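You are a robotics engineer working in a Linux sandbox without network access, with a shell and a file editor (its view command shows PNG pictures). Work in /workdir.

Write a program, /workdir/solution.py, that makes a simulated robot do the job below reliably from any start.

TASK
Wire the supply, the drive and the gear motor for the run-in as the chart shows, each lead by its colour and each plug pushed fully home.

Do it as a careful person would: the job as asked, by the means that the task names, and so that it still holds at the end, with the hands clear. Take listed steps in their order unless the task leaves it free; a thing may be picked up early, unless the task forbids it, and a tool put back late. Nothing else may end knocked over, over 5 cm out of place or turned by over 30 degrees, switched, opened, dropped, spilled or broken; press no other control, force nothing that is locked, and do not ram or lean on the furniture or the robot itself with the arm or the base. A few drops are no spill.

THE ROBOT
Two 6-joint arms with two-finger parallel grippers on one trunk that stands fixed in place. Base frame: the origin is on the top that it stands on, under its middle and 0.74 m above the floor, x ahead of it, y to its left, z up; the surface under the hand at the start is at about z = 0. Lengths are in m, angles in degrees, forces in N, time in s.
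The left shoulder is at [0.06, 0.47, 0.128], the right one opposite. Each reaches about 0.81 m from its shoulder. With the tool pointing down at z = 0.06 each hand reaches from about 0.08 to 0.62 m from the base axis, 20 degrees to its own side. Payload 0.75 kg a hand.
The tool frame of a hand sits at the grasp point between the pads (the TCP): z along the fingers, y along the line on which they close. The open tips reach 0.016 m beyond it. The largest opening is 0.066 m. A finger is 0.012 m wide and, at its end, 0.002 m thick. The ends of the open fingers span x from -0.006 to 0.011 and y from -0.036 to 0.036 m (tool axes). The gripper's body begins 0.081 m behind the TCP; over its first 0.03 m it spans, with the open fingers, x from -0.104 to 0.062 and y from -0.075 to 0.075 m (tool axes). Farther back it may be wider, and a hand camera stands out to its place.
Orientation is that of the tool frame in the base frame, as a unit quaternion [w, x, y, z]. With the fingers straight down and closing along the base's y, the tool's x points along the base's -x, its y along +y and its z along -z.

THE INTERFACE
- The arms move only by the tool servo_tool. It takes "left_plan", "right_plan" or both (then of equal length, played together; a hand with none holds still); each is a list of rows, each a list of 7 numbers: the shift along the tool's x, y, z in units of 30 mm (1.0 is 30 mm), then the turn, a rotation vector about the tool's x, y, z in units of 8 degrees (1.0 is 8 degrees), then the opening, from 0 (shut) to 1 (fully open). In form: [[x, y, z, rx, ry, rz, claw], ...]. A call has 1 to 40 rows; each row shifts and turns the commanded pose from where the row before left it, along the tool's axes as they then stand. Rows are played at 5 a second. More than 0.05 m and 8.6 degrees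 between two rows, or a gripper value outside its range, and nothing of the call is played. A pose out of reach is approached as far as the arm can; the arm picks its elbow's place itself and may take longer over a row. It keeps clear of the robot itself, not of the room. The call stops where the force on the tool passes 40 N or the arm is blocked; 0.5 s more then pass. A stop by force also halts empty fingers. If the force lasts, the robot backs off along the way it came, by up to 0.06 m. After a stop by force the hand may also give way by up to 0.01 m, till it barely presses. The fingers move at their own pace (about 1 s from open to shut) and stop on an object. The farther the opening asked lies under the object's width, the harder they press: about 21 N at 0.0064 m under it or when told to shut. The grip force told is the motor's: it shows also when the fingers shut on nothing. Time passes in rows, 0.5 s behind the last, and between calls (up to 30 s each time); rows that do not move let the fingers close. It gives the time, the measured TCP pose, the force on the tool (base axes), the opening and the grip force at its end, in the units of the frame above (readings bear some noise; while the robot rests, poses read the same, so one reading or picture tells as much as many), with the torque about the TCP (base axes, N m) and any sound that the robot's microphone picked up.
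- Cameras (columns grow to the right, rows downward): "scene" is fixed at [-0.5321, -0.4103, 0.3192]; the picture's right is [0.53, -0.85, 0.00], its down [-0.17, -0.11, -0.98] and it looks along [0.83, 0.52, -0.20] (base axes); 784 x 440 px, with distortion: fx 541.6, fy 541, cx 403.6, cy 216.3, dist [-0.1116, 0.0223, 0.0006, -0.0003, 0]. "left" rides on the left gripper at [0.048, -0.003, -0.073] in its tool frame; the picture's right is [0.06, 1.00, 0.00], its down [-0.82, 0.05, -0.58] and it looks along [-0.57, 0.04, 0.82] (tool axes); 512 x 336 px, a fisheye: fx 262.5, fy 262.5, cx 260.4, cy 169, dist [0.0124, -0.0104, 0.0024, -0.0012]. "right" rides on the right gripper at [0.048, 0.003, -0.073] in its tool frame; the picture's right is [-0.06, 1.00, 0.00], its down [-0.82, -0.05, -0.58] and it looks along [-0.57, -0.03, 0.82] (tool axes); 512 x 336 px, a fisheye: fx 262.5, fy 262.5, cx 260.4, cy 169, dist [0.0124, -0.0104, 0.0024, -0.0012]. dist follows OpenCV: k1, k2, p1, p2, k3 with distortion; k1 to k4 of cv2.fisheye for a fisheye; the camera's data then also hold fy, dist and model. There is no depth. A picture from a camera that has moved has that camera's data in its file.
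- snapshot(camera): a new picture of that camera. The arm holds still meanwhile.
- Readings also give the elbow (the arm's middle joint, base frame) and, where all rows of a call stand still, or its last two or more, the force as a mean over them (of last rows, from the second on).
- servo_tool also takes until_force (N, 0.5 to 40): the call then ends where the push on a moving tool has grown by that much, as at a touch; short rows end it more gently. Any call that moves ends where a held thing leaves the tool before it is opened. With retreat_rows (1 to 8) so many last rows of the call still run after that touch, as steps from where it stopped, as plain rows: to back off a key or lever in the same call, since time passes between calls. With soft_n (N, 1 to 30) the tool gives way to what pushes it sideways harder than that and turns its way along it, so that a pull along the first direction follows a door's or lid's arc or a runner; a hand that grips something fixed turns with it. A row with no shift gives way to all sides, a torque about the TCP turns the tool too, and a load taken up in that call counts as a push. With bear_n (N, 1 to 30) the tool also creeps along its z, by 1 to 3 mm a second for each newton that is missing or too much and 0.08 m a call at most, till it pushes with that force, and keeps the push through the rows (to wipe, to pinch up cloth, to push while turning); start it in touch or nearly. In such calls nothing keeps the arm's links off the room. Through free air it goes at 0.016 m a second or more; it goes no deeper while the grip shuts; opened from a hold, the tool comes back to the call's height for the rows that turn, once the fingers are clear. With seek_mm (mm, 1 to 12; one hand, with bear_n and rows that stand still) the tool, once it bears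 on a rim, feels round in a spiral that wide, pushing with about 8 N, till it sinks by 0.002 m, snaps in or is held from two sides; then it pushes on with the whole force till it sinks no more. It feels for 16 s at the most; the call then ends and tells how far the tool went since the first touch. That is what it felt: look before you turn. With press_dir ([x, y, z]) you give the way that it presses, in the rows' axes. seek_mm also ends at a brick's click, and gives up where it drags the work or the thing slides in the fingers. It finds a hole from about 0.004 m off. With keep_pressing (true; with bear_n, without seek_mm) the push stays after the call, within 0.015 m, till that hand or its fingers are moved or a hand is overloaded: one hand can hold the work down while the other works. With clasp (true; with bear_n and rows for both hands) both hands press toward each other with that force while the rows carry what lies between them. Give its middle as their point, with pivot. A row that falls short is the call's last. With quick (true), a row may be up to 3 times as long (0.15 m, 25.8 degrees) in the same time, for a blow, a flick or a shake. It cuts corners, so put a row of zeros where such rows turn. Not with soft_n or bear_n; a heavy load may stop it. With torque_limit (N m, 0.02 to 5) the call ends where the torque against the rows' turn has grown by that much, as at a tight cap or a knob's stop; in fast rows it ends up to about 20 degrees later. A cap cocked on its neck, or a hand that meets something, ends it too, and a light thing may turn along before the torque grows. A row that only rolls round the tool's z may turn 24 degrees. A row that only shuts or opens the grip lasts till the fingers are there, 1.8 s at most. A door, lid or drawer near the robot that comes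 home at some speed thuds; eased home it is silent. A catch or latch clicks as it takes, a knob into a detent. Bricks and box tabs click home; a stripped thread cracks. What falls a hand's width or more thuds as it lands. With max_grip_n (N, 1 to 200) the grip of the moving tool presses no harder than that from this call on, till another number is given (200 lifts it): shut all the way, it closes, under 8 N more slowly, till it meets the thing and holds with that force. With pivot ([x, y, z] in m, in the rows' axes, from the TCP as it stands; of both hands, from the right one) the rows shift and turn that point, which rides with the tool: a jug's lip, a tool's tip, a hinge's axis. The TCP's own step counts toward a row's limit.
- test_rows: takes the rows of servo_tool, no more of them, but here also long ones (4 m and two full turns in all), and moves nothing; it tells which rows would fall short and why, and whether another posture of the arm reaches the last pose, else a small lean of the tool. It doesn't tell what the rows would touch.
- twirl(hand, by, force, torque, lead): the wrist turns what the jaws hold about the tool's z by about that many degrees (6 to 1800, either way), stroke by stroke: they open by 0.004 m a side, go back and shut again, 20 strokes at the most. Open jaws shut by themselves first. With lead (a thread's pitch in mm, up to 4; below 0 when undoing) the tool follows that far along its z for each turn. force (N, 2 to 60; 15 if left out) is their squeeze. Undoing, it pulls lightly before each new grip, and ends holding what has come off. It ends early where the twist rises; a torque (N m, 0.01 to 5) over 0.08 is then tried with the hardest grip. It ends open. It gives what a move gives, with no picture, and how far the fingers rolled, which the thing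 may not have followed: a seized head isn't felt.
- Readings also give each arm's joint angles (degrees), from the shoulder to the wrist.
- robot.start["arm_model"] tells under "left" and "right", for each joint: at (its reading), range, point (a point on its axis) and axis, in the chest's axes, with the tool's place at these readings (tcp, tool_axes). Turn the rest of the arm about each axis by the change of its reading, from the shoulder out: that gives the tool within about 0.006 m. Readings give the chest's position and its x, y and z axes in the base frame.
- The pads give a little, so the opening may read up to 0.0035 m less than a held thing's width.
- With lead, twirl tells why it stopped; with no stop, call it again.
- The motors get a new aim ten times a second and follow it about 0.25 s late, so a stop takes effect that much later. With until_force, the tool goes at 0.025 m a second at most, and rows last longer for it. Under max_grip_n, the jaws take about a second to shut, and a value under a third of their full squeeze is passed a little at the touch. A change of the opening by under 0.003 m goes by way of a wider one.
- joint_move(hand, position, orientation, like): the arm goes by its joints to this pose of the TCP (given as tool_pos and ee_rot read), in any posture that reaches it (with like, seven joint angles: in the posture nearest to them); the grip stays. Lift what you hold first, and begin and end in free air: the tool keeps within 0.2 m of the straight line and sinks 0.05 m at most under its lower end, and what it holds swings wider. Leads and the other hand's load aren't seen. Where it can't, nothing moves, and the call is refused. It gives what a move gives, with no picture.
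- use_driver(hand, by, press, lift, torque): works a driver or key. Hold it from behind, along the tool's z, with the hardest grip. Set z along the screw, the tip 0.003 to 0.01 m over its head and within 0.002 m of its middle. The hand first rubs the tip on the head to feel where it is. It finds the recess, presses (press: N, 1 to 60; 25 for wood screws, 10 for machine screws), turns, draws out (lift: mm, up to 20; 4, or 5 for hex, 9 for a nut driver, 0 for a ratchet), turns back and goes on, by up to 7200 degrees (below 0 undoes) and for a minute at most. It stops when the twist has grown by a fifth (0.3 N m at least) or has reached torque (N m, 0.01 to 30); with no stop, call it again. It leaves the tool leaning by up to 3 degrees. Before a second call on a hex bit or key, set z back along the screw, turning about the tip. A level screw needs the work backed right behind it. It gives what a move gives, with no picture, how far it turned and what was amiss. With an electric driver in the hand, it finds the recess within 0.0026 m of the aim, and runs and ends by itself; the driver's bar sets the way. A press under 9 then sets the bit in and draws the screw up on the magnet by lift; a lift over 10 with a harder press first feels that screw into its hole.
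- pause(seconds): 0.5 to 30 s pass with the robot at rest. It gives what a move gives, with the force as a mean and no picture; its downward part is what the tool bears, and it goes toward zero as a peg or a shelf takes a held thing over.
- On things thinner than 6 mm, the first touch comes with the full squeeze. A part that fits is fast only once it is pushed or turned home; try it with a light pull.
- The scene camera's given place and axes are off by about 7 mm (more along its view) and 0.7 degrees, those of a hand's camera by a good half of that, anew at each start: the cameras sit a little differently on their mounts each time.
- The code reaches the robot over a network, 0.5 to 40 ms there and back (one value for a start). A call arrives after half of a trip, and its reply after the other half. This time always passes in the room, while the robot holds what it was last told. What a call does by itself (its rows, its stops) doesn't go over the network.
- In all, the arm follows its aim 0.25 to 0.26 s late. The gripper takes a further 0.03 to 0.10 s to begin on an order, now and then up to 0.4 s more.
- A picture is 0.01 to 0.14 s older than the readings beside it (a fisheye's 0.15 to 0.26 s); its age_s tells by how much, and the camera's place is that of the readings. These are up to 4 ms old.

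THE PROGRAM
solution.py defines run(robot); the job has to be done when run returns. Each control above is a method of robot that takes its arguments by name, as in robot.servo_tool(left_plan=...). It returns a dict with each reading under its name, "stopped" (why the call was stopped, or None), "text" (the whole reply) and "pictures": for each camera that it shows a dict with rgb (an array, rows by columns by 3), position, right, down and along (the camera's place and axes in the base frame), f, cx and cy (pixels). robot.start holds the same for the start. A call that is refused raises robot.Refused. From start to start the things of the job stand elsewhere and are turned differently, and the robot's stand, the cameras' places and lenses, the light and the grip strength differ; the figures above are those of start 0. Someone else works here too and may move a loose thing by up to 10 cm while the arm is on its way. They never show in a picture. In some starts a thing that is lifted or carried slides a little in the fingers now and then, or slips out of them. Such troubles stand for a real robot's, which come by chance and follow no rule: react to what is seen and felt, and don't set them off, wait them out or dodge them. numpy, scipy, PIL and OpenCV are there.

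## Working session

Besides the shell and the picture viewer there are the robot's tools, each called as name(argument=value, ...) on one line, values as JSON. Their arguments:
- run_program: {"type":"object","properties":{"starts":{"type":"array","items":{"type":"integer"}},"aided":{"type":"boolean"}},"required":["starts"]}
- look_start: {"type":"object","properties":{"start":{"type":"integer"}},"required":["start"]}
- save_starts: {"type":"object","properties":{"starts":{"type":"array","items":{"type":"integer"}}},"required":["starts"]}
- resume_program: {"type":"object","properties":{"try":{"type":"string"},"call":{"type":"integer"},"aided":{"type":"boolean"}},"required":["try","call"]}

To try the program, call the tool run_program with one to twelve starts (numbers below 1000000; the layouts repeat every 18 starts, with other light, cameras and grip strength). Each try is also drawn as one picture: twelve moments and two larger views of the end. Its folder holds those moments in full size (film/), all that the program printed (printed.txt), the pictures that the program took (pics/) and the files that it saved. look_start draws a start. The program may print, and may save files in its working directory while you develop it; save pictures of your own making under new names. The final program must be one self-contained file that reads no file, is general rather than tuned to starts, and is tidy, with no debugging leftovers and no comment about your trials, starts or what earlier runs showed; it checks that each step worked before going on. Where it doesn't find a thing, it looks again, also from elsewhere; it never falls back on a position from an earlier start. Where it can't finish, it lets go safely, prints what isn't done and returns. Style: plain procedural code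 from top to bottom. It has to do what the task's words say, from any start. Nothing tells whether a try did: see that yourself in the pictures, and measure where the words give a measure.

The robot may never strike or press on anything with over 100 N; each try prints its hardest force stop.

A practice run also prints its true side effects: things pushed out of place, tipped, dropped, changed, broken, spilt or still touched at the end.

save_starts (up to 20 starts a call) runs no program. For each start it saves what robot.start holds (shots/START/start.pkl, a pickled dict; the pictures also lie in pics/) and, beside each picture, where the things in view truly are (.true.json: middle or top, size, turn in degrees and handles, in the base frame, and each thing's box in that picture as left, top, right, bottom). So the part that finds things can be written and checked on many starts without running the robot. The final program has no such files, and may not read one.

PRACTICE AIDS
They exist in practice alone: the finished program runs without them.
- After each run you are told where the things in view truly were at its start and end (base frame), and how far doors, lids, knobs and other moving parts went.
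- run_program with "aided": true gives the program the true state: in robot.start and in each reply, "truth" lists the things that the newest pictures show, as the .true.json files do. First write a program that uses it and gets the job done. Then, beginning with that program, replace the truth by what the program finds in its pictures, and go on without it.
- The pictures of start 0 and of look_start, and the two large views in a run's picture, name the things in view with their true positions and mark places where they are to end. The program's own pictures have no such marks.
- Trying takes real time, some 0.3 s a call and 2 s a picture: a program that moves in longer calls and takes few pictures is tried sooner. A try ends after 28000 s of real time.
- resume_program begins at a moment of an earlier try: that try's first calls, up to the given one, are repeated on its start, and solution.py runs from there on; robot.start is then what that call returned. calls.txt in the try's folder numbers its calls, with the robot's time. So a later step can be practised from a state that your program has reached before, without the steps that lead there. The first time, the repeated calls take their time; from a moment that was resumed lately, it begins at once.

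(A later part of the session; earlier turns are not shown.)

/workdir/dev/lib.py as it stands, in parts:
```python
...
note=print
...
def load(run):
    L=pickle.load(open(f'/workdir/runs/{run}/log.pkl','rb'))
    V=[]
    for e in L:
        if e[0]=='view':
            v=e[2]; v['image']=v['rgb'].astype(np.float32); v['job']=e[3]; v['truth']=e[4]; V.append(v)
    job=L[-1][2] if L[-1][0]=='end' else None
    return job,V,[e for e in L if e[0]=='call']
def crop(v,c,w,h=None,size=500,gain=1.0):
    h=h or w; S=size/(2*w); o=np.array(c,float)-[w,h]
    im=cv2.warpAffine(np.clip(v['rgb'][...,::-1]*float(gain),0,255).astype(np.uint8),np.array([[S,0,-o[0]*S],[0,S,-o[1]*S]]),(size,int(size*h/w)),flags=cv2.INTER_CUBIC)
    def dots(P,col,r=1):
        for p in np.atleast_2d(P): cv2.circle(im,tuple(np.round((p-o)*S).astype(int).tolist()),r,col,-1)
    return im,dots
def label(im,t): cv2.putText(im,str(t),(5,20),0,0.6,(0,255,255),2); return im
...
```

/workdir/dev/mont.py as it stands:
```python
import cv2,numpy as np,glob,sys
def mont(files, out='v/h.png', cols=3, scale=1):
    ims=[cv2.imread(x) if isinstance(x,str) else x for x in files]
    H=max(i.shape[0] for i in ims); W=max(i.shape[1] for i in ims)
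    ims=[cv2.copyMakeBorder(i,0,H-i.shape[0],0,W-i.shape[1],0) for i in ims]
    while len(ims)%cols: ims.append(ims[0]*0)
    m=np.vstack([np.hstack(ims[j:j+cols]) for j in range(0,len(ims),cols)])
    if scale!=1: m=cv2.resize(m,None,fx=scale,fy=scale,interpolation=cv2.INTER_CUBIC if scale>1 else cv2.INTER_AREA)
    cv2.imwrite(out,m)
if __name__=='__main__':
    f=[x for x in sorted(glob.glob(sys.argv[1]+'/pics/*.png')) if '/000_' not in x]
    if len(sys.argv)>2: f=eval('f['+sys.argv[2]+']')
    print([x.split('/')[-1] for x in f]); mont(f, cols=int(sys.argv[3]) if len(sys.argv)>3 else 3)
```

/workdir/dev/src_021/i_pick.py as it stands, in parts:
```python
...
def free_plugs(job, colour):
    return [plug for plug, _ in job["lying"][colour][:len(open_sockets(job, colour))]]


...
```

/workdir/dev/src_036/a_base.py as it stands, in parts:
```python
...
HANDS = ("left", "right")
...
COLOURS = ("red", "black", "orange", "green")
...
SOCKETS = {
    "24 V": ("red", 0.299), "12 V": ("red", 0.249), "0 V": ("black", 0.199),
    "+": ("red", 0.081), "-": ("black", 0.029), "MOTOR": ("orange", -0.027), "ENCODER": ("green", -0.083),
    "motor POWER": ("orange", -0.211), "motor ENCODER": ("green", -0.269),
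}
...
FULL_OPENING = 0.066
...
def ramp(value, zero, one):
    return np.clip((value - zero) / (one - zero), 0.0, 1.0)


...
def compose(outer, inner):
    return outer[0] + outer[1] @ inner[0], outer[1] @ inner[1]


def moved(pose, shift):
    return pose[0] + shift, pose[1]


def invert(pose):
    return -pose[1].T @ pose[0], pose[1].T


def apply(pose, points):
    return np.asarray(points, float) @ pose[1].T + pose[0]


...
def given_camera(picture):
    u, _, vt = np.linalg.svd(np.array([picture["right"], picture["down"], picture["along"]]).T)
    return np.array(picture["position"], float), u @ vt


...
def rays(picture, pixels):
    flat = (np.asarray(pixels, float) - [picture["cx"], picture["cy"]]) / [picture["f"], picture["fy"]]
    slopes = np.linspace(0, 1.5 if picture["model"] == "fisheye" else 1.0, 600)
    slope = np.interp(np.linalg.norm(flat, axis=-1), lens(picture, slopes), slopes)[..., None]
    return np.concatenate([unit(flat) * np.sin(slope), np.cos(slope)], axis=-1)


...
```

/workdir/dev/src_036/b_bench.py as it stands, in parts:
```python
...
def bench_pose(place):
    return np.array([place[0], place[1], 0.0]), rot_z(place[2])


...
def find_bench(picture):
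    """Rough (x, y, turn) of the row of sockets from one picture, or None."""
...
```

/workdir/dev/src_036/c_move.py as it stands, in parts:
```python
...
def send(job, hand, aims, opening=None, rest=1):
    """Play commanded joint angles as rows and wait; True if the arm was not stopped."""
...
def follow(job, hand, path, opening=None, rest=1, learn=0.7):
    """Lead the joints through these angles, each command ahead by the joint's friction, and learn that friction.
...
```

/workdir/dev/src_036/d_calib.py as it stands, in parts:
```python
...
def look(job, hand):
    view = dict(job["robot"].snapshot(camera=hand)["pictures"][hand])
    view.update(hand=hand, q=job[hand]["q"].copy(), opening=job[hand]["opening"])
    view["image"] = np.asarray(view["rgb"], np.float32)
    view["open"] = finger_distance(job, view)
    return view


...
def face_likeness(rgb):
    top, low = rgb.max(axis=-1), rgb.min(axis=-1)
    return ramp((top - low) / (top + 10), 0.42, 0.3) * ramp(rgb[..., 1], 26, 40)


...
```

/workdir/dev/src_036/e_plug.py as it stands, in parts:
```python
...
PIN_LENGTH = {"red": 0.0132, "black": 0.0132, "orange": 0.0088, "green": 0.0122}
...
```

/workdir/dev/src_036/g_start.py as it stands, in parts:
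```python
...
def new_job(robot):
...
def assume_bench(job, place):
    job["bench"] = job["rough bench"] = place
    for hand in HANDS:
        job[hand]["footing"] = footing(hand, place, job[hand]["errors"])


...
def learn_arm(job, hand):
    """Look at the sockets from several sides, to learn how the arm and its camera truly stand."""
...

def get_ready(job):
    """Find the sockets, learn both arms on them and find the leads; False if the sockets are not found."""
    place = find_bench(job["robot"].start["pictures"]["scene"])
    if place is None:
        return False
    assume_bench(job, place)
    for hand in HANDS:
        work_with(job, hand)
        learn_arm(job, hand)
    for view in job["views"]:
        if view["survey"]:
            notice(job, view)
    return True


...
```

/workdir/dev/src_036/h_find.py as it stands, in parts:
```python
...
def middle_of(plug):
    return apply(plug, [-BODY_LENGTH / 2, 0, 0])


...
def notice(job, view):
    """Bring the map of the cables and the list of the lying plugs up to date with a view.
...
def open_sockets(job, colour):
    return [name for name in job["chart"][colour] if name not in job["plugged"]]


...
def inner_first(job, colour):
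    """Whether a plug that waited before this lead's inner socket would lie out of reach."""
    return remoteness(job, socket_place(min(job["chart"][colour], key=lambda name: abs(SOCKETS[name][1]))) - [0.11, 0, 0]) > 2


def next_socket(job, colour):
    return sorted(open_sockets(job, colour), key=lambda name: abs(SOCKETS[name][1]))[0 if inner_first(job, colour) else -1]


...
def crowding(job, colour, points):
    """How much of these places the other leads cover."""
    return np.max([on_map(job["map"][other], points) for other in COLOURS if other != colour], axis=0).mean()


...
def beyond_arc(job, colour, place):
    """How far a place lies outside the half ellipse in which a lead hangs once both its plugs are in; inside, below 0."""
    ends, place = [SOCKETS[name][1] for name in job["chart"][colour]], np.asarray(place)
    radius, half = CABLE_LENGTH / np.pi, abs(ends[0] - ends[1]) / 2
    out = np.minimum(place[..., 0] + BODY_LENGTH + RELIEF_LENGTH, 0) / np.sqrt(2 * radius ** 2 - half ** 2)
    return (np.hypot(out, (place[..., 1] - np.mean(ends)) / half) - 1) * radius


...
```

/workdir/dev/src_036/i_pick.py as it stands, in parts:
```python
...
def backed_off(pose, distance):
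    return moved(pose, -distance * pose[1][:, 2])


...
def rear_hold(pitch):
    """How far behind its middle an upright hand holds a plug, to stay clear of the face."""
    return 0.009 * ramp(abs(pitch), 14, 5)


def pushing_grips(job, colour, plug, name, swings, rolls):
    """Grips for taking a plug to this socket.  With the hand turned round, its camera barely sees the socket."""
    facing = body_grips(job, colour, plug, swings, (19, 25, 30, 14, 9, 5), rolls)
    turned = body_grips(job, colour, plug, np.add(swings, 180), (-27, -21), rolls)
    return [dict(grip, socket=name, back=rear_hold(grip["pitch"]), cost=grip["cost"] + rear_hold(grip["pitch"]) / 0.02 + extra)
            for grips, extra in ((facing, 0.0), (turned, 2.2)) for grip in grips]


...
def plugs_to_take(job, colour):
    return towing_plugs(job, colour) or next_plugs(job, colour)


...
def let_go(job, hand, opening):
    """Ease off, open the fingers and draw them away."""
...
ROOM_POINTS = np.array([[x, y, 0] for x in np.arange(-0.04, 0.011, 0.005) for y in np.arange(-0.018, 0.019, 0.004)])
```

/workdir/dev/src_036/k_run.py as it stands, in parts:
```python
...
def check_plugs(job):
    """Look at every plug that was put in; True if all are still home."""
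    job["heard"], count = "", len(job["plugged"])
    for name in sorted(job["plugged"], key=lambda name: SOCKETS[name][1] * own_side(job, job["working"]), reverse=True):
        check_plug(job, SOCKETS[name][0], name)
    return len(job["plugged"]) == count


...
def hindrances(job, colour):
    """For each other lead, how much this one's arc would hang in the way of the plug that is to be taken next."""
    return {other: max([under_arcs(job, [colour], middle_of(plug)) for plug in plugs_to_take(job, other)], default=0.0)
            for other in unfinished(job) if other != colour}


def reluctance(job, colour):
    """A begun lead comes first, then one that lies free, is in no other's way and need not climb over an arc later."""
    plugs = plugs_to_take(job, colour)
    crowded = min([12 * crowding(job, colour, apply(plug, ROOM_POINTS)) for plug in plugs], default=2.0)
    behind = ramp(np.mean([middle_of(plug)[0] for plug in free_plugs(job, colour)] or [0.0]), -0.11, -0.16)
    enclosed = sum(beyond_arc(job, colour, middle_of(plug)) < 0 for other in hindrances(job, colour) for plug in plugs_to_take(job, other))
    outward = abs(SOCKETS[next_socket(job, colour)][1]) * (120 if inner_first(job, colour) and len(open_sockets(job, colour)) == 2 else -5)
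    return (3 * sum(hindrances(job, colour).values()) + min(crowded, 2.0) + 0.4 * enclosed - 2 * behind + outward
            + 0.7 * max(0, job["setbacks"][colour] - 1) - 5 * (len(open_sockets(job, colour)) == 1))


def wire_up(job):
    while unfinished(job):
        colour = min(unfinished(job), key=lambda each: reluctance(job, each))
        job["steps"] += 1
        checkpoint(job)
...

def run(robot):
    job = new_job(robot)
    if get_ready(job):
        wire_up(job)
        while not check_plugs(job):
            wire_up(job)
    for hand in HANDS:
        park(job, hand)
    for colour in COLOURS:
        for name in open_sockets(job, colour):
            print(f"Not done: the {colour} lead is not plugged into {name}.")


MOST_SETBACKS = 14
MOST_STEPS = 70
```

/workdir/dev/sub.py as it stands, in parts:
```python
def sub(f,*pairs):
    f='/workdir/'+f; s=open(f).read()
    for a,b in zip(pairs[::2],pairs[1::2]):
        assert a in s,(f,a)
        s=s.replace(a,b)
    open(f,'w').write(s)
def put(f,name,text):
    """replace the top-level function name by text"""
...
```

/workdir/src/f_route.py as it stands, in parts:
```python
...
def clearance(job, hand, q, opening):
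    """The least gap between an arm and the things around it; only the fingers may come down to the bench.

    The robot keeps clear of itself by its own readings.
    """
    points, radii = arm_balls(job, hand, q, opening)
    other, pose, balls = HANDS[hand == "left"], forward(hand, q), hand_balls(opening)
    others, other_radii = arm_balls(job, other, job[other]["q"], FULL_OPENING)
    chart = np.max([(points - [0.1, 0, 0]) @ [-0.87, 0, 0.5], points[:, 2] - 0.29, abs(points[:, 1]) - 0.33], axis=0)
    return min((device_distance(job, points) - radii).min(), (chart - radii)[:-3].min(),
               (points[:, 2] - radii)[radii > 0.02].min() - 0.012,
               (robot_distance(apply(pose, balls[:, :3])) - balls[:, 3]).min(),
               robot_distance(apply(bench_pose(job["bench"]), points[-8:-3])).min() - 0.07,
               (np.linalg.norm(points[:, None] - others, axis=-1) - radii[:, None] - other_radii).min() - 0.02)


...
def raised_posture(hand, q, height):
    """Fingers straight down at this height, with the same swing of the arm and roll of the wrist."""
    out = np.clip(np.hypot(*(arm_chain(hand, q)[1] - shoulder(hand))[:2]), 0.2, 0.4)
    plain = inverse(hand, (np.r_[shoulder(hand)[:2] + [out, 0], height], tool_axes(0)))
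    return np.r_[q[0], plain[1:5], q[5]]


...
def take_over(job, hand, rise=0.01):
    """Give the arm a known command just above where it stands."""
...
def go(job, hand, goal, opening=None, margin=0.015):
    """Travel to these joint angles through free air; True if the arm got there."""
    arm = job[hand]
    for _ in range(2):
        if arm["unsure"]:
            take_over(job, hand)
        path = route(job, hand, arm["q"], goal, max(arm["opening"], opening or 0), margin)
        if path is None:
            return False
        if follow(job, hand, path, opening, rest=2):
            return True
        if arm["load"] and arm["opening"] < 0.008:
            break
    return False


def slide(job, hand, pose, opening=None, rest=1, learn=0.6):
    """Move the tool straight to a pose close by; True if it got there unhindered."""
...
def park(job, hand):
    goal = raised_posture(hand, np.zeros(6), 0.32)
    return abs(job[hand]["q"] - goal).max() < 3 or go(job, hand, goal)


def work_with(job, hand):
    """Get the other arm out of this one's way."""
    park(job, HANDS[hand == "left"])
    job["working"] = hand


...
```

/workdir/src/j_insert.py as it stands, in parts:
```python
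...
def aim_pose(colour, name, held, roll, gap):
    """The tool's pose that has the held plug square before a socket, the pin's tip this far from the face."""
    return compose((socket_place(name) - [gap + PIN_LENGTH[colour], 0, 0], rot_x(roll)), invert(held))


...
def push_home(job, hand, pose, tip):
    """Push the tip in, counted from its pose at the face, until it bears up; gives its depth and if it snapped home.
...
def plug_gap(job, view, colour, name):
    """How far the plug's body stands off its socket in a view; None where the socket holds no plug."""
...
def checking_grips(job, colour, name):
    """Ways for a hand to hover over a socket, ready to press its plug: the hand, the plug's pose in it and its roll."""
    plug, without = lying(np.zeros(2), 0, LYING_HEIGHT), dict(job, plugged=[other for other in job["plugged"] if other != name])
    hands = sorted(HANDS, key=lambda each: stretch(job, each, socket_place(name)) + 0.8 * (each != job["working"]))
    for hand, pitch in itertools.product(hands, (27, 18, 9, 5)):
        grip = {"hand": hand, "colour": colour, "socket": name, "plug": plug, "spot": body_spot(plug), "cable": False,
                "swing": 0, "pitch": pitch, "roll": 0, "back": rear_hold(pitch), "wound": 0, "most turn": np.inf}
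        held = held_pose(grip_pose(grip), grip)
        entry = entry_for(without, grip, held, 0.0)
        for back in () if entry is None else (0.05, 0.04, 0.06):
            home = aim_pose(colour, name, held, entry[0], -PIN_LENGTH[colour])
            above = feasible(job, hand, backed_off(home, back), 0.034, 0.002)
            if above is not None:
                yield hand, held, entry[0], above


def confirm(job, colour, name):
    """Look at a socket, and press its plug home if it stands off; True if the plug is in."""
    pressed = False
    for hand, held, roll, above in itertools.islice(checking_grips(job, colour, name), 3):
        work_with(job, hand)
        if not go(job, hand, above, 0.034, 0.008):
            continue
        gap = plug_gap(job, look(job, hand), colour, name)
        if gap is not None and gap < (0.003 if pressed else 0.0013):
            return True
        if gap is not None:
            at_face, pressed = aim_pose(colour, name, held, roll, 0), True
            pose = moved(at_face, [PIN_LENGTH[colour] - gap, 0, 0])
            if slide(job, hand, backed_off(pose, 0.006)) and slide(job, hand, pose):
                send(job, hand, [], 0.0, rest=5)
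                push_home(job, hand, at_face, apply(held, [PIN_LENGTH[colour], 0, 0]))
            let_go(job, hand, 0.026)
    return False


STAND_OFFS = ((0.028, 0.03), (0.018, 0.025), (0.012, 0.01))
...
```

```bash
cd /workdir; export OMP_NUM_THREADS=1; python3 - <<'E'
import sys; sys.path.insert(0,'dev')
from sub import *
sub('src/i_pick.py','return 0.009 * ramp(abs(pitch), 14, 5)','return 0.011 * ramp(abs(pitch), 14, 2)','(19, 25, 30, 14, 9, 5), rolls','(19, 25, 30, 14, 9, 5, 1), rolls')
sub('src/j_insert.py','(27, 18, 9, 5))','(27, 18, 9, 5, 1))')
put('src/k_run.py','reluctance','''
def reluctance(job, colour):
    """A begun lead comes first, then one that lies free, is in no other's way and need not climb over an arc later.

    Where the middle of the bench is out of reach the inner sockets come first, and the square plug is not kept waiting.
    """
    plugs, begun = plugs_to_take(job, colour), len(open_sockets(job, colour)) == 1
    crowded = min([12 * crowding(job, colour, apply(plug, ROOM_POINTS)) for plug in plugs], default=2.0)
    behind = ramp(np.mean([middle_of(plug)[0] for plug in free_plugs(job, colour)] or [0.0]), -0.11, -0.16)
    enclosed = sum(beyond_arc(job, colour, middle_of(plug)) < 0 for other in hindrances(job, colour) for plug in plugs_to_take(job, other))
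    outward = abs(SOCKETS[next_socket(job, colour)][1])
    order = 120 * outward - 4 * (colour == "green") if inner_first(job, colour) and not begun else -5 * outward
    return (3 * sum(hindrances(job, colour).values()) + min(crowded, 2.0) + 0.4 * enclosed - 2 * behind + order
            + 0.7 * max(0, job["setbacks"][colour] - 1) - 5 * begun)
''')
E
dev/build.sh;  timeout 500 python3 dev/plan_test.py "[11]"
```

```text
2082 solution.py
--- layout 11
   left orange None body [-0.134 -0.178] -99 s/p/r 180 10 10 open 0.031 cost 1.7 t 3
         lay [-0.03 -0.45] -90
         towed [-0.056 -0.165] 101
   right black None body [-0.05   0.156] 93 s/p/r 0 10 -10 open 0.031 cost 1.3 t 6
         lay [-0.09  0.48] 90
         towed [-0.068  0.196] -83
   left orange MOTOR body [-0.056 -0.165] 101 s/p/r 0 5 -11 open 0.031 cost 3.6 t 7
   left orange None body [-0.062 -0.273] -85 s/p/r 180 10 -10 open 0.024 cost 8.6 t 16
         lay [-0.1  -0.24] 0
   left orange motor POWER body [-0.1  -0.24] 0 s/p/r 0 5 5 open 0.031 cost 1.9 t 19
   right black - body [-0.068  0.196] -83 s/p/r 0 19 11 open 0.031 cost 2.6 t 19
   right black 0 V body [-0.098  0.28 ] 85 s/p/r 180 -27 0 open 0.031 cost 2.9 t 28
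   left green None body [-0.065 -0.278] -75 s/p/r 0 10 10 open 0.031 cost 1.4 t 31
         lay [-0.03 -0.54] -60
         towed [-0.107 -0.27 ] 98
   left green ENCODER body [-0.107 -0.27 ] 98 s/p/r 0 1 0 open 0.031 cost 2.9 t 32
   left green motor ENCODER body [-0.073 -0.331] -85 s/p/r 196 -21 -5 open 0.036 cost 4.2 t 36
   right red None body [-0.129  0.243] 79 s/p/r 0 10 0 open 0.031 cost 1.0 t 38
         lay [-0.03  0.51] 90
         towed [-0.093  0.236] -110
   right red + body [-0.093  0.236] -110 s/p/r 0 19 0 open 0.031 cost 1.6 t 39
         pull [-0.093  0.236] to [-0.1    0.081  0.09 ] -78 end [-0.03  0.51] -> [-0.056  0.412] 74
   right red 24 V body [-0.065  0.328] 85 s/p/r 0 19 -11 open 0.031 cost 0.7 t 41
```

```bash
cd /workdir; export OMP_NUM_THREADS=1; cat dev/lib.py | head -70; cat > /tmp/v3.py <<'E'
import sys; sys.path.insert(0,'/workdir/dev')
from lib import *
job,V,C=load(sys.argv[1])
ims=[label(np.clip(v['rgb'][...,::-1]*1.1,0,255).astype(np.uint8).copy(),'%d %s'%(v['n'],v['hand'])) for v in V[:9]]
mont(ims,cols=3)
E
python3 /tmp/v3.py 035_start12
```

```text
import sys,pickle,time,glob,json
sys.path.insert(0,'/workdir/dev')
from mont import mont
exec(''.join(open(f).read() for f in sorted(glob.glob('/workdir/src/*.py'))))
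note=print
np.set_printoptions(precision=3,suppress=True,linewidth=200)
def load(run):
    L=pickle.load(open(f'/workdir/runs/{run}/log.pkl','rb'))
    V=[]
    for e in L:
        if e[0]=='view':
            v=e[2]; v['image']=v['rgb'].astype(np.float32); v['job']=e[3]; v['truth']=e[4]; V.append(v)
    job=L[-1][2] if L[-1][0]=='end' else None
    return job,V,[e for e in L if e[0]=='call']
def crop(v,c,w,h=None,size=500,gain=1.0):
    h=h or w; S=size/(2*w); o=np.array(c,float)-[w,h]
    im=cv2.warpAffine(np.clip(v['rgb'][...,::-1]*float(gain),0,255).astype(np.uint8),np.array([[S,0,-o[0]*S],[0,S,-o[1]*S]]),(size,int(size*h/w)),flags=cv2.INTER_CUBIC)
    def dots(P,col,r=1):
        for p in np.atleast_2d(P): cv2.circle(im,tuple(np.round((p-o)*S).astype(int).tolist()),r,col,-1)
    return im,dots
def label(im,t): cv2.putText(im,str(t),(5,20),0,0.6,(0,255,255),2); return im
def recal(job,V):
    """redo the start-up calibration on logged views"""
    job['bench']=job['rough bench'].copy(); job['views']=[]
    for h in HANDS: job[h]['errors']=np.zeros(18); job[h]['fingers']=None
    assume_bench(job,job['rough bench'])
    for h in HANDS:
        vs=[]
        for v in V:
            if v['hand']!=h: continue
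            known=sum(len(w['discs']) for w in vs)>=6
            v['open']=finger_distance(job,v); v['discs']=disc_edges(v,camera_of(job,v),16 if known else 45); vs.append(v); job['views'].append(v)
            if 2<len(vs)<9: job[h]['fingers']=finger_edges(job,vs)
            if len(vs)<9: calibrate(job)
        for v in vs: v['open']=finger_distance(job,v); v['discs']=disc_edges(v,camera_of(job,v),6)
        calibrate(job)
def wobbled(job,v,s=0.3):
    if not v['discs']: return np.zeros(6)
    return least_squares(lambda w: disc_misses(v,camera_of(job,dict(v,q=v['q']+w)),v['discs'])/0.4+job[v['hand']]['errors'][17]/0.4,np.zeros(6),np.zeros(6),np.full(6,s))
def aims(job0,C,hand):
    """commanded joint angles after each call, from a known command"""
    pose=forward(hand,job0[hand]['aim']); out=[]; job={h:{} for h in HANDS}
    for c in C:
        if c[2]=='servo_tool' and hand+'_plan' in c[3]:
            for r in c[3][hand+'_plan']: pose=compose(pose,(np.array(r[:3])*0.03,turn(np.array(r[3:6])*8)))
            take_reading(job,c[4]); out.append((c[1],inverse(hand,pose),job[hand]['q'].copy(),c[4]))
    return out
TOT={'red':0.054,'black':0.054,'orange':0.050,'green':0.053}
def draw_map(job,spots=False,S=1.5):
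    im=np.full(MAP_GRID.shape[:2]+(3,),235.)
    BG={'red':(0,0,220),'black':(0,0,0),'orange':(0,140,255),'green':(0,160,0)}
    for c in COLOURS: a=job['map'][c][...,None]; im=im*(1-a)+a*BG[c]
    im=cv2.resize(im[::-1,::-1].astype(np.uint8),None,fx=S,fy=S); H,W=im.shape[:2]
    P=lambda p:(int(W-1-(p[1]-MAP_GRID[0,0,1])/MAP_CELL*S),int(H-1-(p[0]-MAP_GRID[0,0,0])/MAP_CELL*S))
    for b in BOXES: cv2.rectangle(im,P(b[0]),P(b[1]),(150,150,150))
    for c in COLOURS:
        for p,s in job['lying'][c]: cv2.arrowedLine(im,P(middle_of(p)),P(apply(p,[0.02,0,0])),(255,0,255),1,tipLength=0.3); cv2.putText(im,'%s%d'%(c[0],s*100),P(apply(p,[0.02,0,0])),0,0.4,(255,0,0))
        if spots:
            for p,s in cable_spots(job,c): cv2.line(im,P(apply(p,[0,.005,0])),P(apply(p,[0,-.005,0])),(255,200,0))
    return im

def show_held(pose):
    pose = compose((np.zeros(3), tool_axes(0)), pose)
    return (pose[0] * 1000).round(1), Rotation.from_matrix(pose[1]).as_euler('ZYX', degrees=True).round(1)
def show_grip(g):
    return g['hand'], g['colour'], g['socket'], 'cable' if g['cable'] else 'body', g['spot'][0][:2].round(3), round(heading_of(g['spot'])), 's/p/r', g['swing'], g['pitch'], g['roll'], 'open %.3f cost %.1f' % (g['opening'], g['cost'])
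def at_truth(job,v,t,half=0.035,size=360,gain=1.2):
    p=apply(invert(camera_of(job,v)),apply(invert(bench_pose(job['bench'])),t['centre']))
    return crop(v,project(v,p),half/np.linalg.norm(p)*v['f'],size=size,gain=gain)
```

View /workdir/v/h.png

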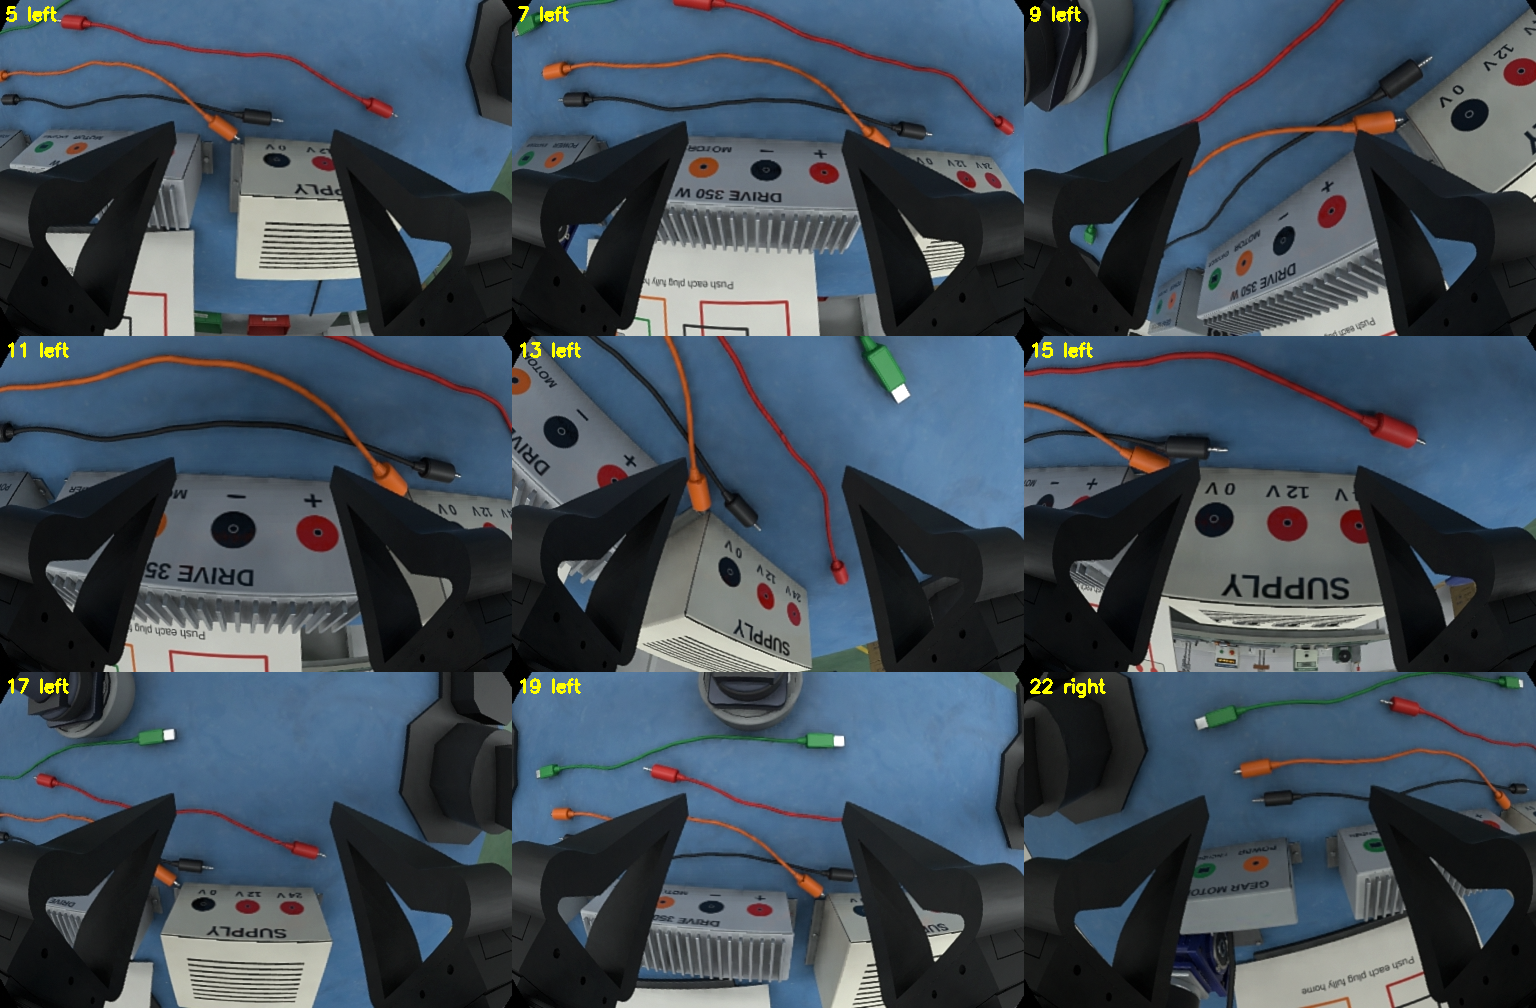

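```bash
cd /workdir; export OMP_NUM_THREADS=1; cat > /tmp/v4.py <<'E'
import sys; sys.path.insert(0,'/workdir/dev')
from lib import *
ims=[]
for s in range(18):
    st=pickle.load(open('shots/%d/start.pkl'%s,'rb')); p=st['pictures']['scene']
    T=json.load(open(glob.glob('shots/%d/pics/*scene*.true.json'%s)[0]))['things']
    t=[t for t in T if 'chart' in t['name']]
    if t:
        b=t[0].get('box') or [v for k,v in t[0].items() if 'box' in k][0]; c=[(b[0]+b[2])/2,(b[1]+b[3])/2]
    else: c=[392,220]
    ims.append(label(crop(p,c,150,110,size=300)[0],s))
mont(ims,cols=5)
E
python3 /tmp/v4.py && echo ok
```

```text
ok
```

View /workdir/v/h.png

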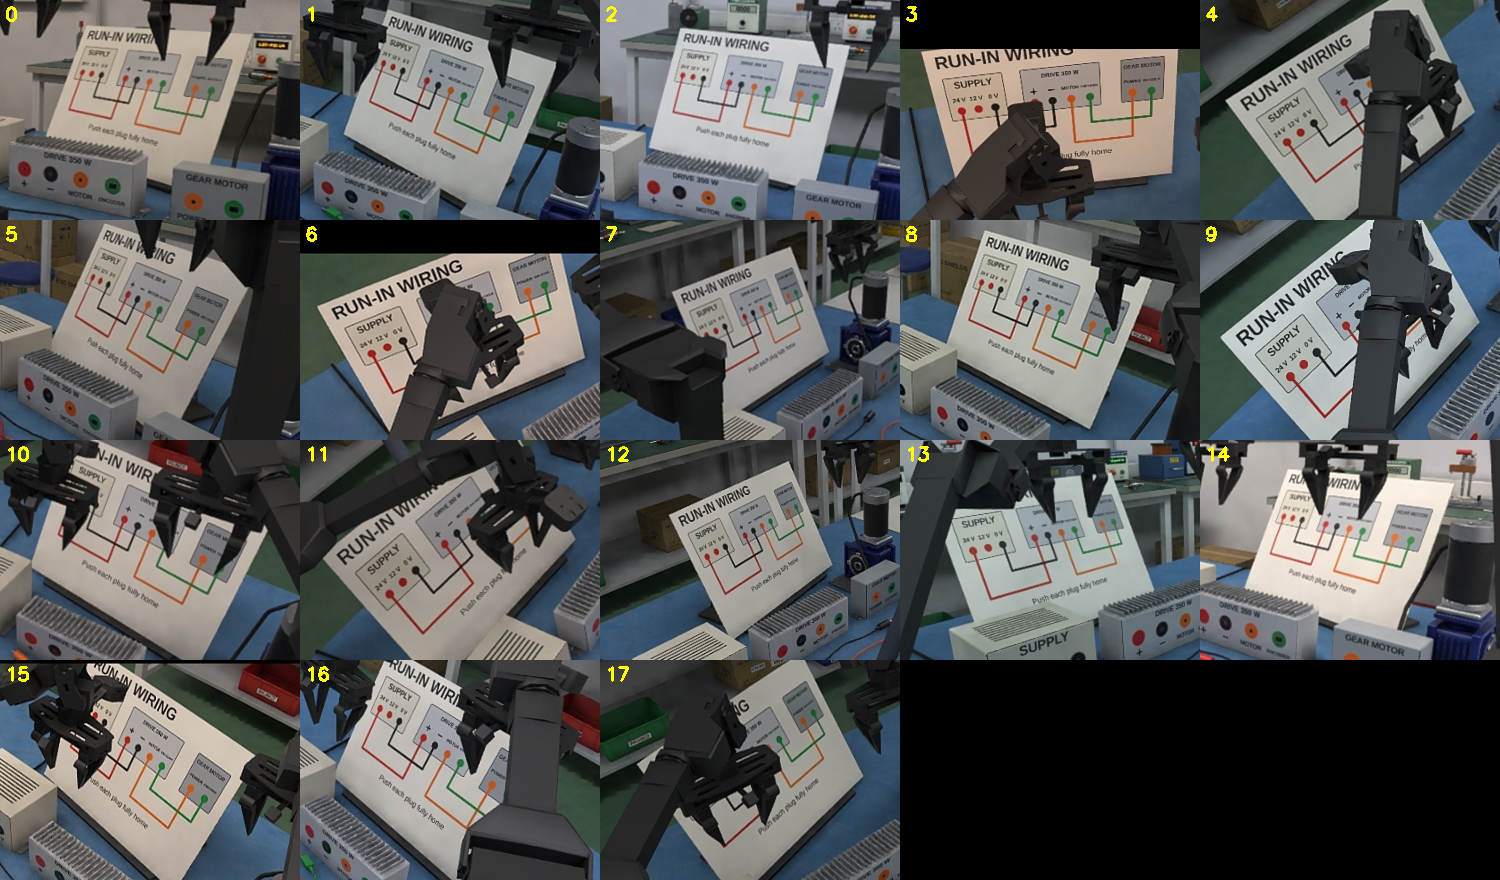

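```bash
cd /workdir; export OMP_NUM_THREADS=1; cat > /tmp/chart.py <<'E'
def supply_socket(job, picture):
    """The supply's socket from which the chart's red line starts, or None if the picture does not show it.

    Two red dots stand side by side there, 24 V on the left, and one of them has no line.
    """
    camera, image = compose(invert(bench_pose(job["bench"])), given_camera(picture)), np.asarray(picture["rgb"], np.float32)
    sight = rays(picture, np.moveaxis(np.indices(image.shape[:2])[::-1], 0, -1)) @ camera[1].T
    places = camera[0] + sight * ((CHART_DEPTH - camera[0] @ CHART_NORMAL) / np.maximum(sight @ CHART_NORMAL, 1e-3))[..., None]
    paper = cv2.medianBlur(np.asarray(picture["rgb"], np.uint8), 15) + 1.0
    red, green, blue = np.moveaxis(image / paper, -1, 0)
    ink = (red - green > 0.14) & (green - blue < 0.3 * (red - green)) & (face_likeness(paper) > 0.5)
    labels, count = ndimage.label(ink & (abs(places[..., 1]) < 0.4) & (abs(places[..., 2] - 0.17) < 0.11), np.ones((3, 3)))
    marks = [places[labels == k] for k in range(1, count + 1)]
    sizes = [np.linalg.norm(np.ptp(mark, axis=0)) for mark in marks]
    dots = [mark.mean(axis=0) for mark, size in zip(marks, sizes) if 0.012 < size < 0.027]
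    for dot, line in itertools.product(dots, [mark for mark, size in zip(marks, sizes) if size > 0.07]):
        end = line[(np.linalg.norm(line - dot, axis=1) < 0.04) & (abs(line[:, 2] - dot[2]) < 0.008)]
        if len(end) and dot[2] > line[:, 2].min() + 0.04 and 0.018 < abs(end[:, 1].mean() - dot[1]) < 0.034:
            DBG.append((dot.round(3),(end[:, 1].mean() - dot[1]).round(3)))
            return "24 V" if end[:, 1].mean() > dot[1] else "12 V"
    DBG.append(np.round(sorted(sizes)[::-1][:6],3))
    return None
CHART_NORMAL = np.array([0.87, 0.0, -0.5])
CHART_DEPTH = 0.17
DBG=[]
E
cat > /tmp/tc.py <<'E'
import sys; sys.path.insert(0,'/workdir/dev')
from lib import *
exec(open('/tmp/chart.py').read())
from PIL import Image
for s in range(18):
    st=pickle.load(open('shots/%d/start.pkl'%s,'rb')); p=st['pictures']['scene']; job={'bench':find_bench(p)}
    t=time.time(); r=supply_socket(job,p)
    print(s,r,DBG[-1],'%.1fs'%(time.time()-t))
E
python3 /tmp/tc.py; python3 -c "
from PIL import Image; import glob
print([Image.open(f).size for f in sorted(glob.glob('runs/035_start12/film/*'))[:3]], sorted(glob.glob('runs/035_start12/film/*')))"
```

```text
0 24 V (array([0.314, 0.113, 0.207]), np.float64(0.023)) 0.3s
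1 24 V (array([0.299, 0.109, 0.18 ]), np.float64(0.024)) 0.3s
2 24 V (array([0.31 , 0.138, 0.199]), np.float64(0.025)) 0.3s
3 24 V (array([0.319, 0.174, 0.214]), np.float64(0.029)) 0.2s
4 24 V (array([0.316, 0.134, 0.209]), np.float64(0.029)) 0.3s
5 24 V (array([0.293, 0.195, 0.17 ]), np.float64(0.024)) 0.3s
6 24 V (array([0.303, 0.228, 0.188]), np.float64(0.029)) 0.3s
7 None [0.124 0.056 0.021 0.014 0.005 0.004] 0.3s
8 24 V (array([0.305, 0.225, 0.191]), np.float64(0.029)) 0.3s
9 24 V (array([0.287, 0.134, 0.159]), np.float64(0.03)) 0.3s
10 None [0.147 0.027 0.019 0.018 0.018 0.016] 0.3s
11 24 V (array([0.287, 0.211, 0.159]), np.float64(0.031)) 0.3s
12 24 V (array([0.286, 0.019, 0.158]), np.float64(0.026)) 0.3s
13 24 V (array([0.301, 0.18 , 0.183]), np.float64(0.029)) 0.4s
14 24 V (array([0.314, 0.101, 0.206]), np.float64(0.024)) 0.2s
15 None [0.109 0.044 0.02  0.017 0.013 0.01 ] 0.3s
16 24 V (array([0.291, 0.189, 0.166]), np.float64(0.03)) 0.3s
17 None [0.09  0.021 0.016 0.016 0.014 0.013] 0.3s
[(640, 400), (640, 400), (640, 400)] ['runs/035_start12/film/00_0s.png', 'runs/035_start12/film/01_32s.png', 'runs/035_start12/film/02_62s.png', 'runs/035_start12/film/03_103s.png', 'runs/035_start12/film/04_132s.png', 'runs/035_start12/film/05_169s.png', 'runs/035_start12/film/06_207s.png', 'runs/035_start12/film/07_257s.png', 'runs/035_start12/film/08_323s.png', 'runs/035_start12/film/09_401s.png', 'runs/035_start12/film/10_472s.png', 'runs/035_start12/film/11_578s.png']
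```

```bash
cd /workdir; export OMP_NUM_THREADS=1; cat >> src/b_bench.py <<'E'


def supply_socket(bench, picture):
    """The supply's socket from which the chart's red line starts, or None if the picture does not show it.

    Two red dots stand side by side there, 24 V on the left, and one of them has no line.
    """
    camera, image = compose(invert(bench_pose(bench)), given_camera(picture)), np.asarray(picture["rgb"], np.uint8)
    sight = rays(picture, np.moveaxis(np.indices(image.shape[:2])[::-1], 0, -1)) @ camera[1].T
    ahead = (CHART_DEPTH - camera[0] @ CHART_NORMAL) / np.maximum(sight @ CHART_NORMAL, 1e-3)
    places = camera[0] + sight * ahead[..., None]
    paper = cv2.medianBlur(image, 15) + 1.0
    red, green, blue = np.moveaxis(image / paper, -1, 0)
    ink = (red - green > 0.14) & (green - blue < 0.3 * (red - green)) & (face_likeness(paper) > 0.5)
    on_chart = (abs(places[..., 1]) < 0.4) & (abs(places[..., 2] - 0.17) < 0.11)
    labels, count = ndimage.label(ink & on_chart, np.ones((3, 3)))
    marks = [places[labels == k] for k in range(1, count + 1)]
    dots = [mark.mean(axis=0) for mark in marks if 0.01 < np.linalg.norm(np.ptp(mark, axis=0)) < 0.03]
    lines = [mark for mark in marks if np.linalg.norm(np.ptp(mark, axis=0)) > 0.07]
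    for dot, line in itertools.product(dots, lines):
        end = line[(np.linalg.norm(line - dot, axis=1) < 0.045) & (abs(line[:, 2] - dot[2]) < 0.008)]
        at_top = line[:, 2].min() + 0.04 < dot[2] > line[:, 2].max() - 0.025
        if len(end) and at_top and 0.016 < abs(end[:, 1].mean() - dot[1]) < 0.04:
            return "24 V" if end[:, 1].mean() > dot[1] else "12 V"
    return None


CHART_NORMAL = np.array([0.87, 0.0, -0.5])
CHART_DEPTH = 0.17
E
python3 - <<'E'
import sys; sys.path.insert(0,'dev')
from sub import *
put('src/g_start.py','get_ready','''
def first_pictures(job):
    """The scene camera's picture at the start, then new ones with the arms raised and swung aside."""
    yield job["robot"].start["pictures"]["scene"]
    for swing in (0, -35, 35):
        for hand in HANDS:
            take_over(job, hand)
            stops = [job[hand]["q"], *(raised_posture(hand, q, 0.34) for q in (job[hand]["q"], [swing, 0, 0, 0, 0, 0]))]
            follow(job, hand, [q for a, b in zip(stops, stops[1:]) for q in np.linspace(a, b, 8)[1:]], FULL_OPENING, rest=2)
        for camera in ("scene",) + HANDS * (job["bench"] is None):
            yield job["robot"].snapshot(camera=camera)["pictures"][camera]


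def get_ready(job):
    """Find the sockets, read the chart, learn both arms and find the leads; False if the sockets are not found."""
    for picture in first_pictures(job):
        place = find_bench(picture) if job["bench"] is None else job["bench"]
        if place is not None:
            assume_bench(job, place)
            source = supply_socket(place, picture)
            note("bench", place, "chart", source)
            if source is not None:
                job["chart"]["red"] = source, "+"
                break
    if job["bench"] is None:
        return False
    learnt = []
    for hand in HANDS:
        work_with(job, hand)
        learnt.append(learn_arm(job, hand))
    note("learnt", learnt, [sum(len(view["discs"]) for view in job["views"] if view["hand"] == hand) for hand in HANDS])
    for view in job["views"]:
        if view["survey"]:
            notice(job, view)
    return any(learnt)
''')
sub('src/f_route.py','''    arm = job[hand]
    for _ in range(2):
        if arm["unsure"]:''','''    arm = job[hand]
    for _ in range(0 if goal is None else 2):
        if arm["unsure"]:''',
'[(points - [0.1, 0, 0]) @ [-0.87, 0, 0.5], points','[0.087 - points @ CHART_NORMAL, points',
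'"""Travel to these joint angles through free air; True if the arm got there."""','"""Travel to these joint angles, if there are any, through free air; True if the arm got there."""')
sub('src/j_insert.py','(0.05, 0.04, 0.06)','(0.05, 0.04, 0.06, 0.03)')
put('src/j_insert.py','confirm','''
def confirm(job, colour, name):
    """Look at a socket whose plug snapped in, and press the plug home if it stands off; False if it is seen not to be in."""
    pressed = looked = False
    for hand, held, roll, above in itertools.islice(checking_grips(job, colour, name), 3):
        work_with(job, hand)
        if not go(job, hand, above, 0.034, 0.008):
            continue
        gap, looked = plug_gap(job, look(job, hand), colour, name), True
        if gap is not None and gap < (0.003 if pressed else 0.0013):
            return True
        if gap is not None:
            at_face, pressed = aim_pose(colour, name, held, roll, 0), True
            pose = moved(at_face, [PIN_LENGTH[colour] - gap, 0, 0])
            if slide(job, hand, backed_off(pose, 0.006)) and slide(job, hand, pose):
                send(job, hand, [], 0.0, rest=5)
                push_home(job, hand, at_face, apply(held, [PIN_LENGTH[colour], 0, 0]))
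            let_go(job, hand, 0.026)
    return not looked
''')
put('src/k_run.py','run','''
def run(robot):
    job = new_job(robot)
    try:
        if get_ready(job):
            wire_up(job)
            while not check_plugs(job):
                wire_up(job)
            for hand in HANDS:
                park(job, hand)
    except robot.Refused as refusal:
        print(f"The robot refused a call: {refusal}")
        robot.servo_tool(**{hand + "_plan": [[0, 0, 0, 0, 0, 0, 0.5]] * 5 for hand in HANDS})
    for colour in COLOURS:
        for name in open_sockets(job, colour):
            print(f"Not done: the {colour} lead is not plugged into {name}.")
''')
E
cat > /tmp/tc.py <<'E'
import sys; sys.path.insert(0,'/workdir/dev')
from lib import *
from PIL import Image
out=[]
for s in range(18):
    st=pickle.load(open('shots/%d/start.pkl'%s,'rb')); p=st['pictures']['scene']; b=find_bench(p)
    out.append((s,supply_socket(b,p),[supply_socket(b,st['pictures'][h]) for h in HANDS if 0]))
print([(a,b) for a,b,c in out])
E
python3 /tmp/tc.py; sed -i 's/^MOST_STEPS = 70/MOST_STEPS = 32/' src/k_run.py; dev/build.sh
```

```text
[(0, '24 V'), (1, '24 V'), (2, '24 V'), (3, '24 V'), (4, '24 V'), (5, '24 V'), (6, '24 V'), (7, None), (8, '24 V'), (9, '24 V'), (10, None), (11, '24 V'), (12, '24 V'), (13, '24 V'), (14, '24 V'), (15, None), (16, '24 V'), (17, None)]
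2136 solution.py
```

run_program(starts=[11], aided=true)

```text
start 11: the program ran to its end; ended at 1165 s after 429 calls; force stops 0; side effects: none; picture: runs/037_start11/film.png
truly, at the start (base frame, m): red lead middle [0.579, -0.059, 0.003]; red plug middle [0.546, -0.236, 0.008], turned 169.0 degrees; red plug middle [0.615, 0.117, 0.008], turned -11.0 degrees; black lead middle [0.456, 0.03, 0.003]; black plug middle [0.467, -0.149, 0.008], turned -177.0 degrees; black plug middle [0.446, 0.21, 0.008], turned 3.0 degrees; orange lead middle [0.526, 0.01, 0.003]; orange plug middle [0.506, -0.166, 0.008], turned 172.0 degrees; orange plug middle [0.551, 0.186, 0.008], turned -9.0 degrees; green lead middle [0.534, 0.117, 0.005]; green plug middle [0.593, -0.05, 0.008], turned -164.0 degrees; green plug middle [0.482, 0.286, 0.008], turned 15.0 degrees; wiring chart middle [0.165, -0.08, 0.142], turned 87.0 degrees
truly, at the end (base frame, m): red lead middle [0.507, -0.186, 0.031]; red plug middle [0.428, -0.29, 0.048], turned 90.0 degrees; red plug middle [0.428, -0.072, 0.048], turned 89.0 degrees; black lead middle [0.516, -0.111, 0.026]; black plug middle [0.429, -0.19, 0.048], turned 90.0 degrees; black plug middle [0.428, -0.02, 0.048], turned 89.0 degrees; orange lead middle [0.484, 0.111, 0.025]; orange plug middle [0.431, 0.036, 0.048], turned 92.0 degrees; orange plug middle [0.431, 0.22, 0.048], turned -88.0 degrees; green lead middle [0.485, -0.04, 0.025]; green plug middle [0.587, -0.175, 0.008], turned -157.0 degrees; green plug middle [0.469, 0.065, 0.02], turned -97.0 degrees; wiring chart middle [0.165, -0.08, 0.142], turned 87.0 degrees
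Not done: the green lead is not plugged into ENCODER.
Not done: the green lead is not plugged into motor ENCODER.
cpu 294 s, robot time 1164.7, calls 429
```

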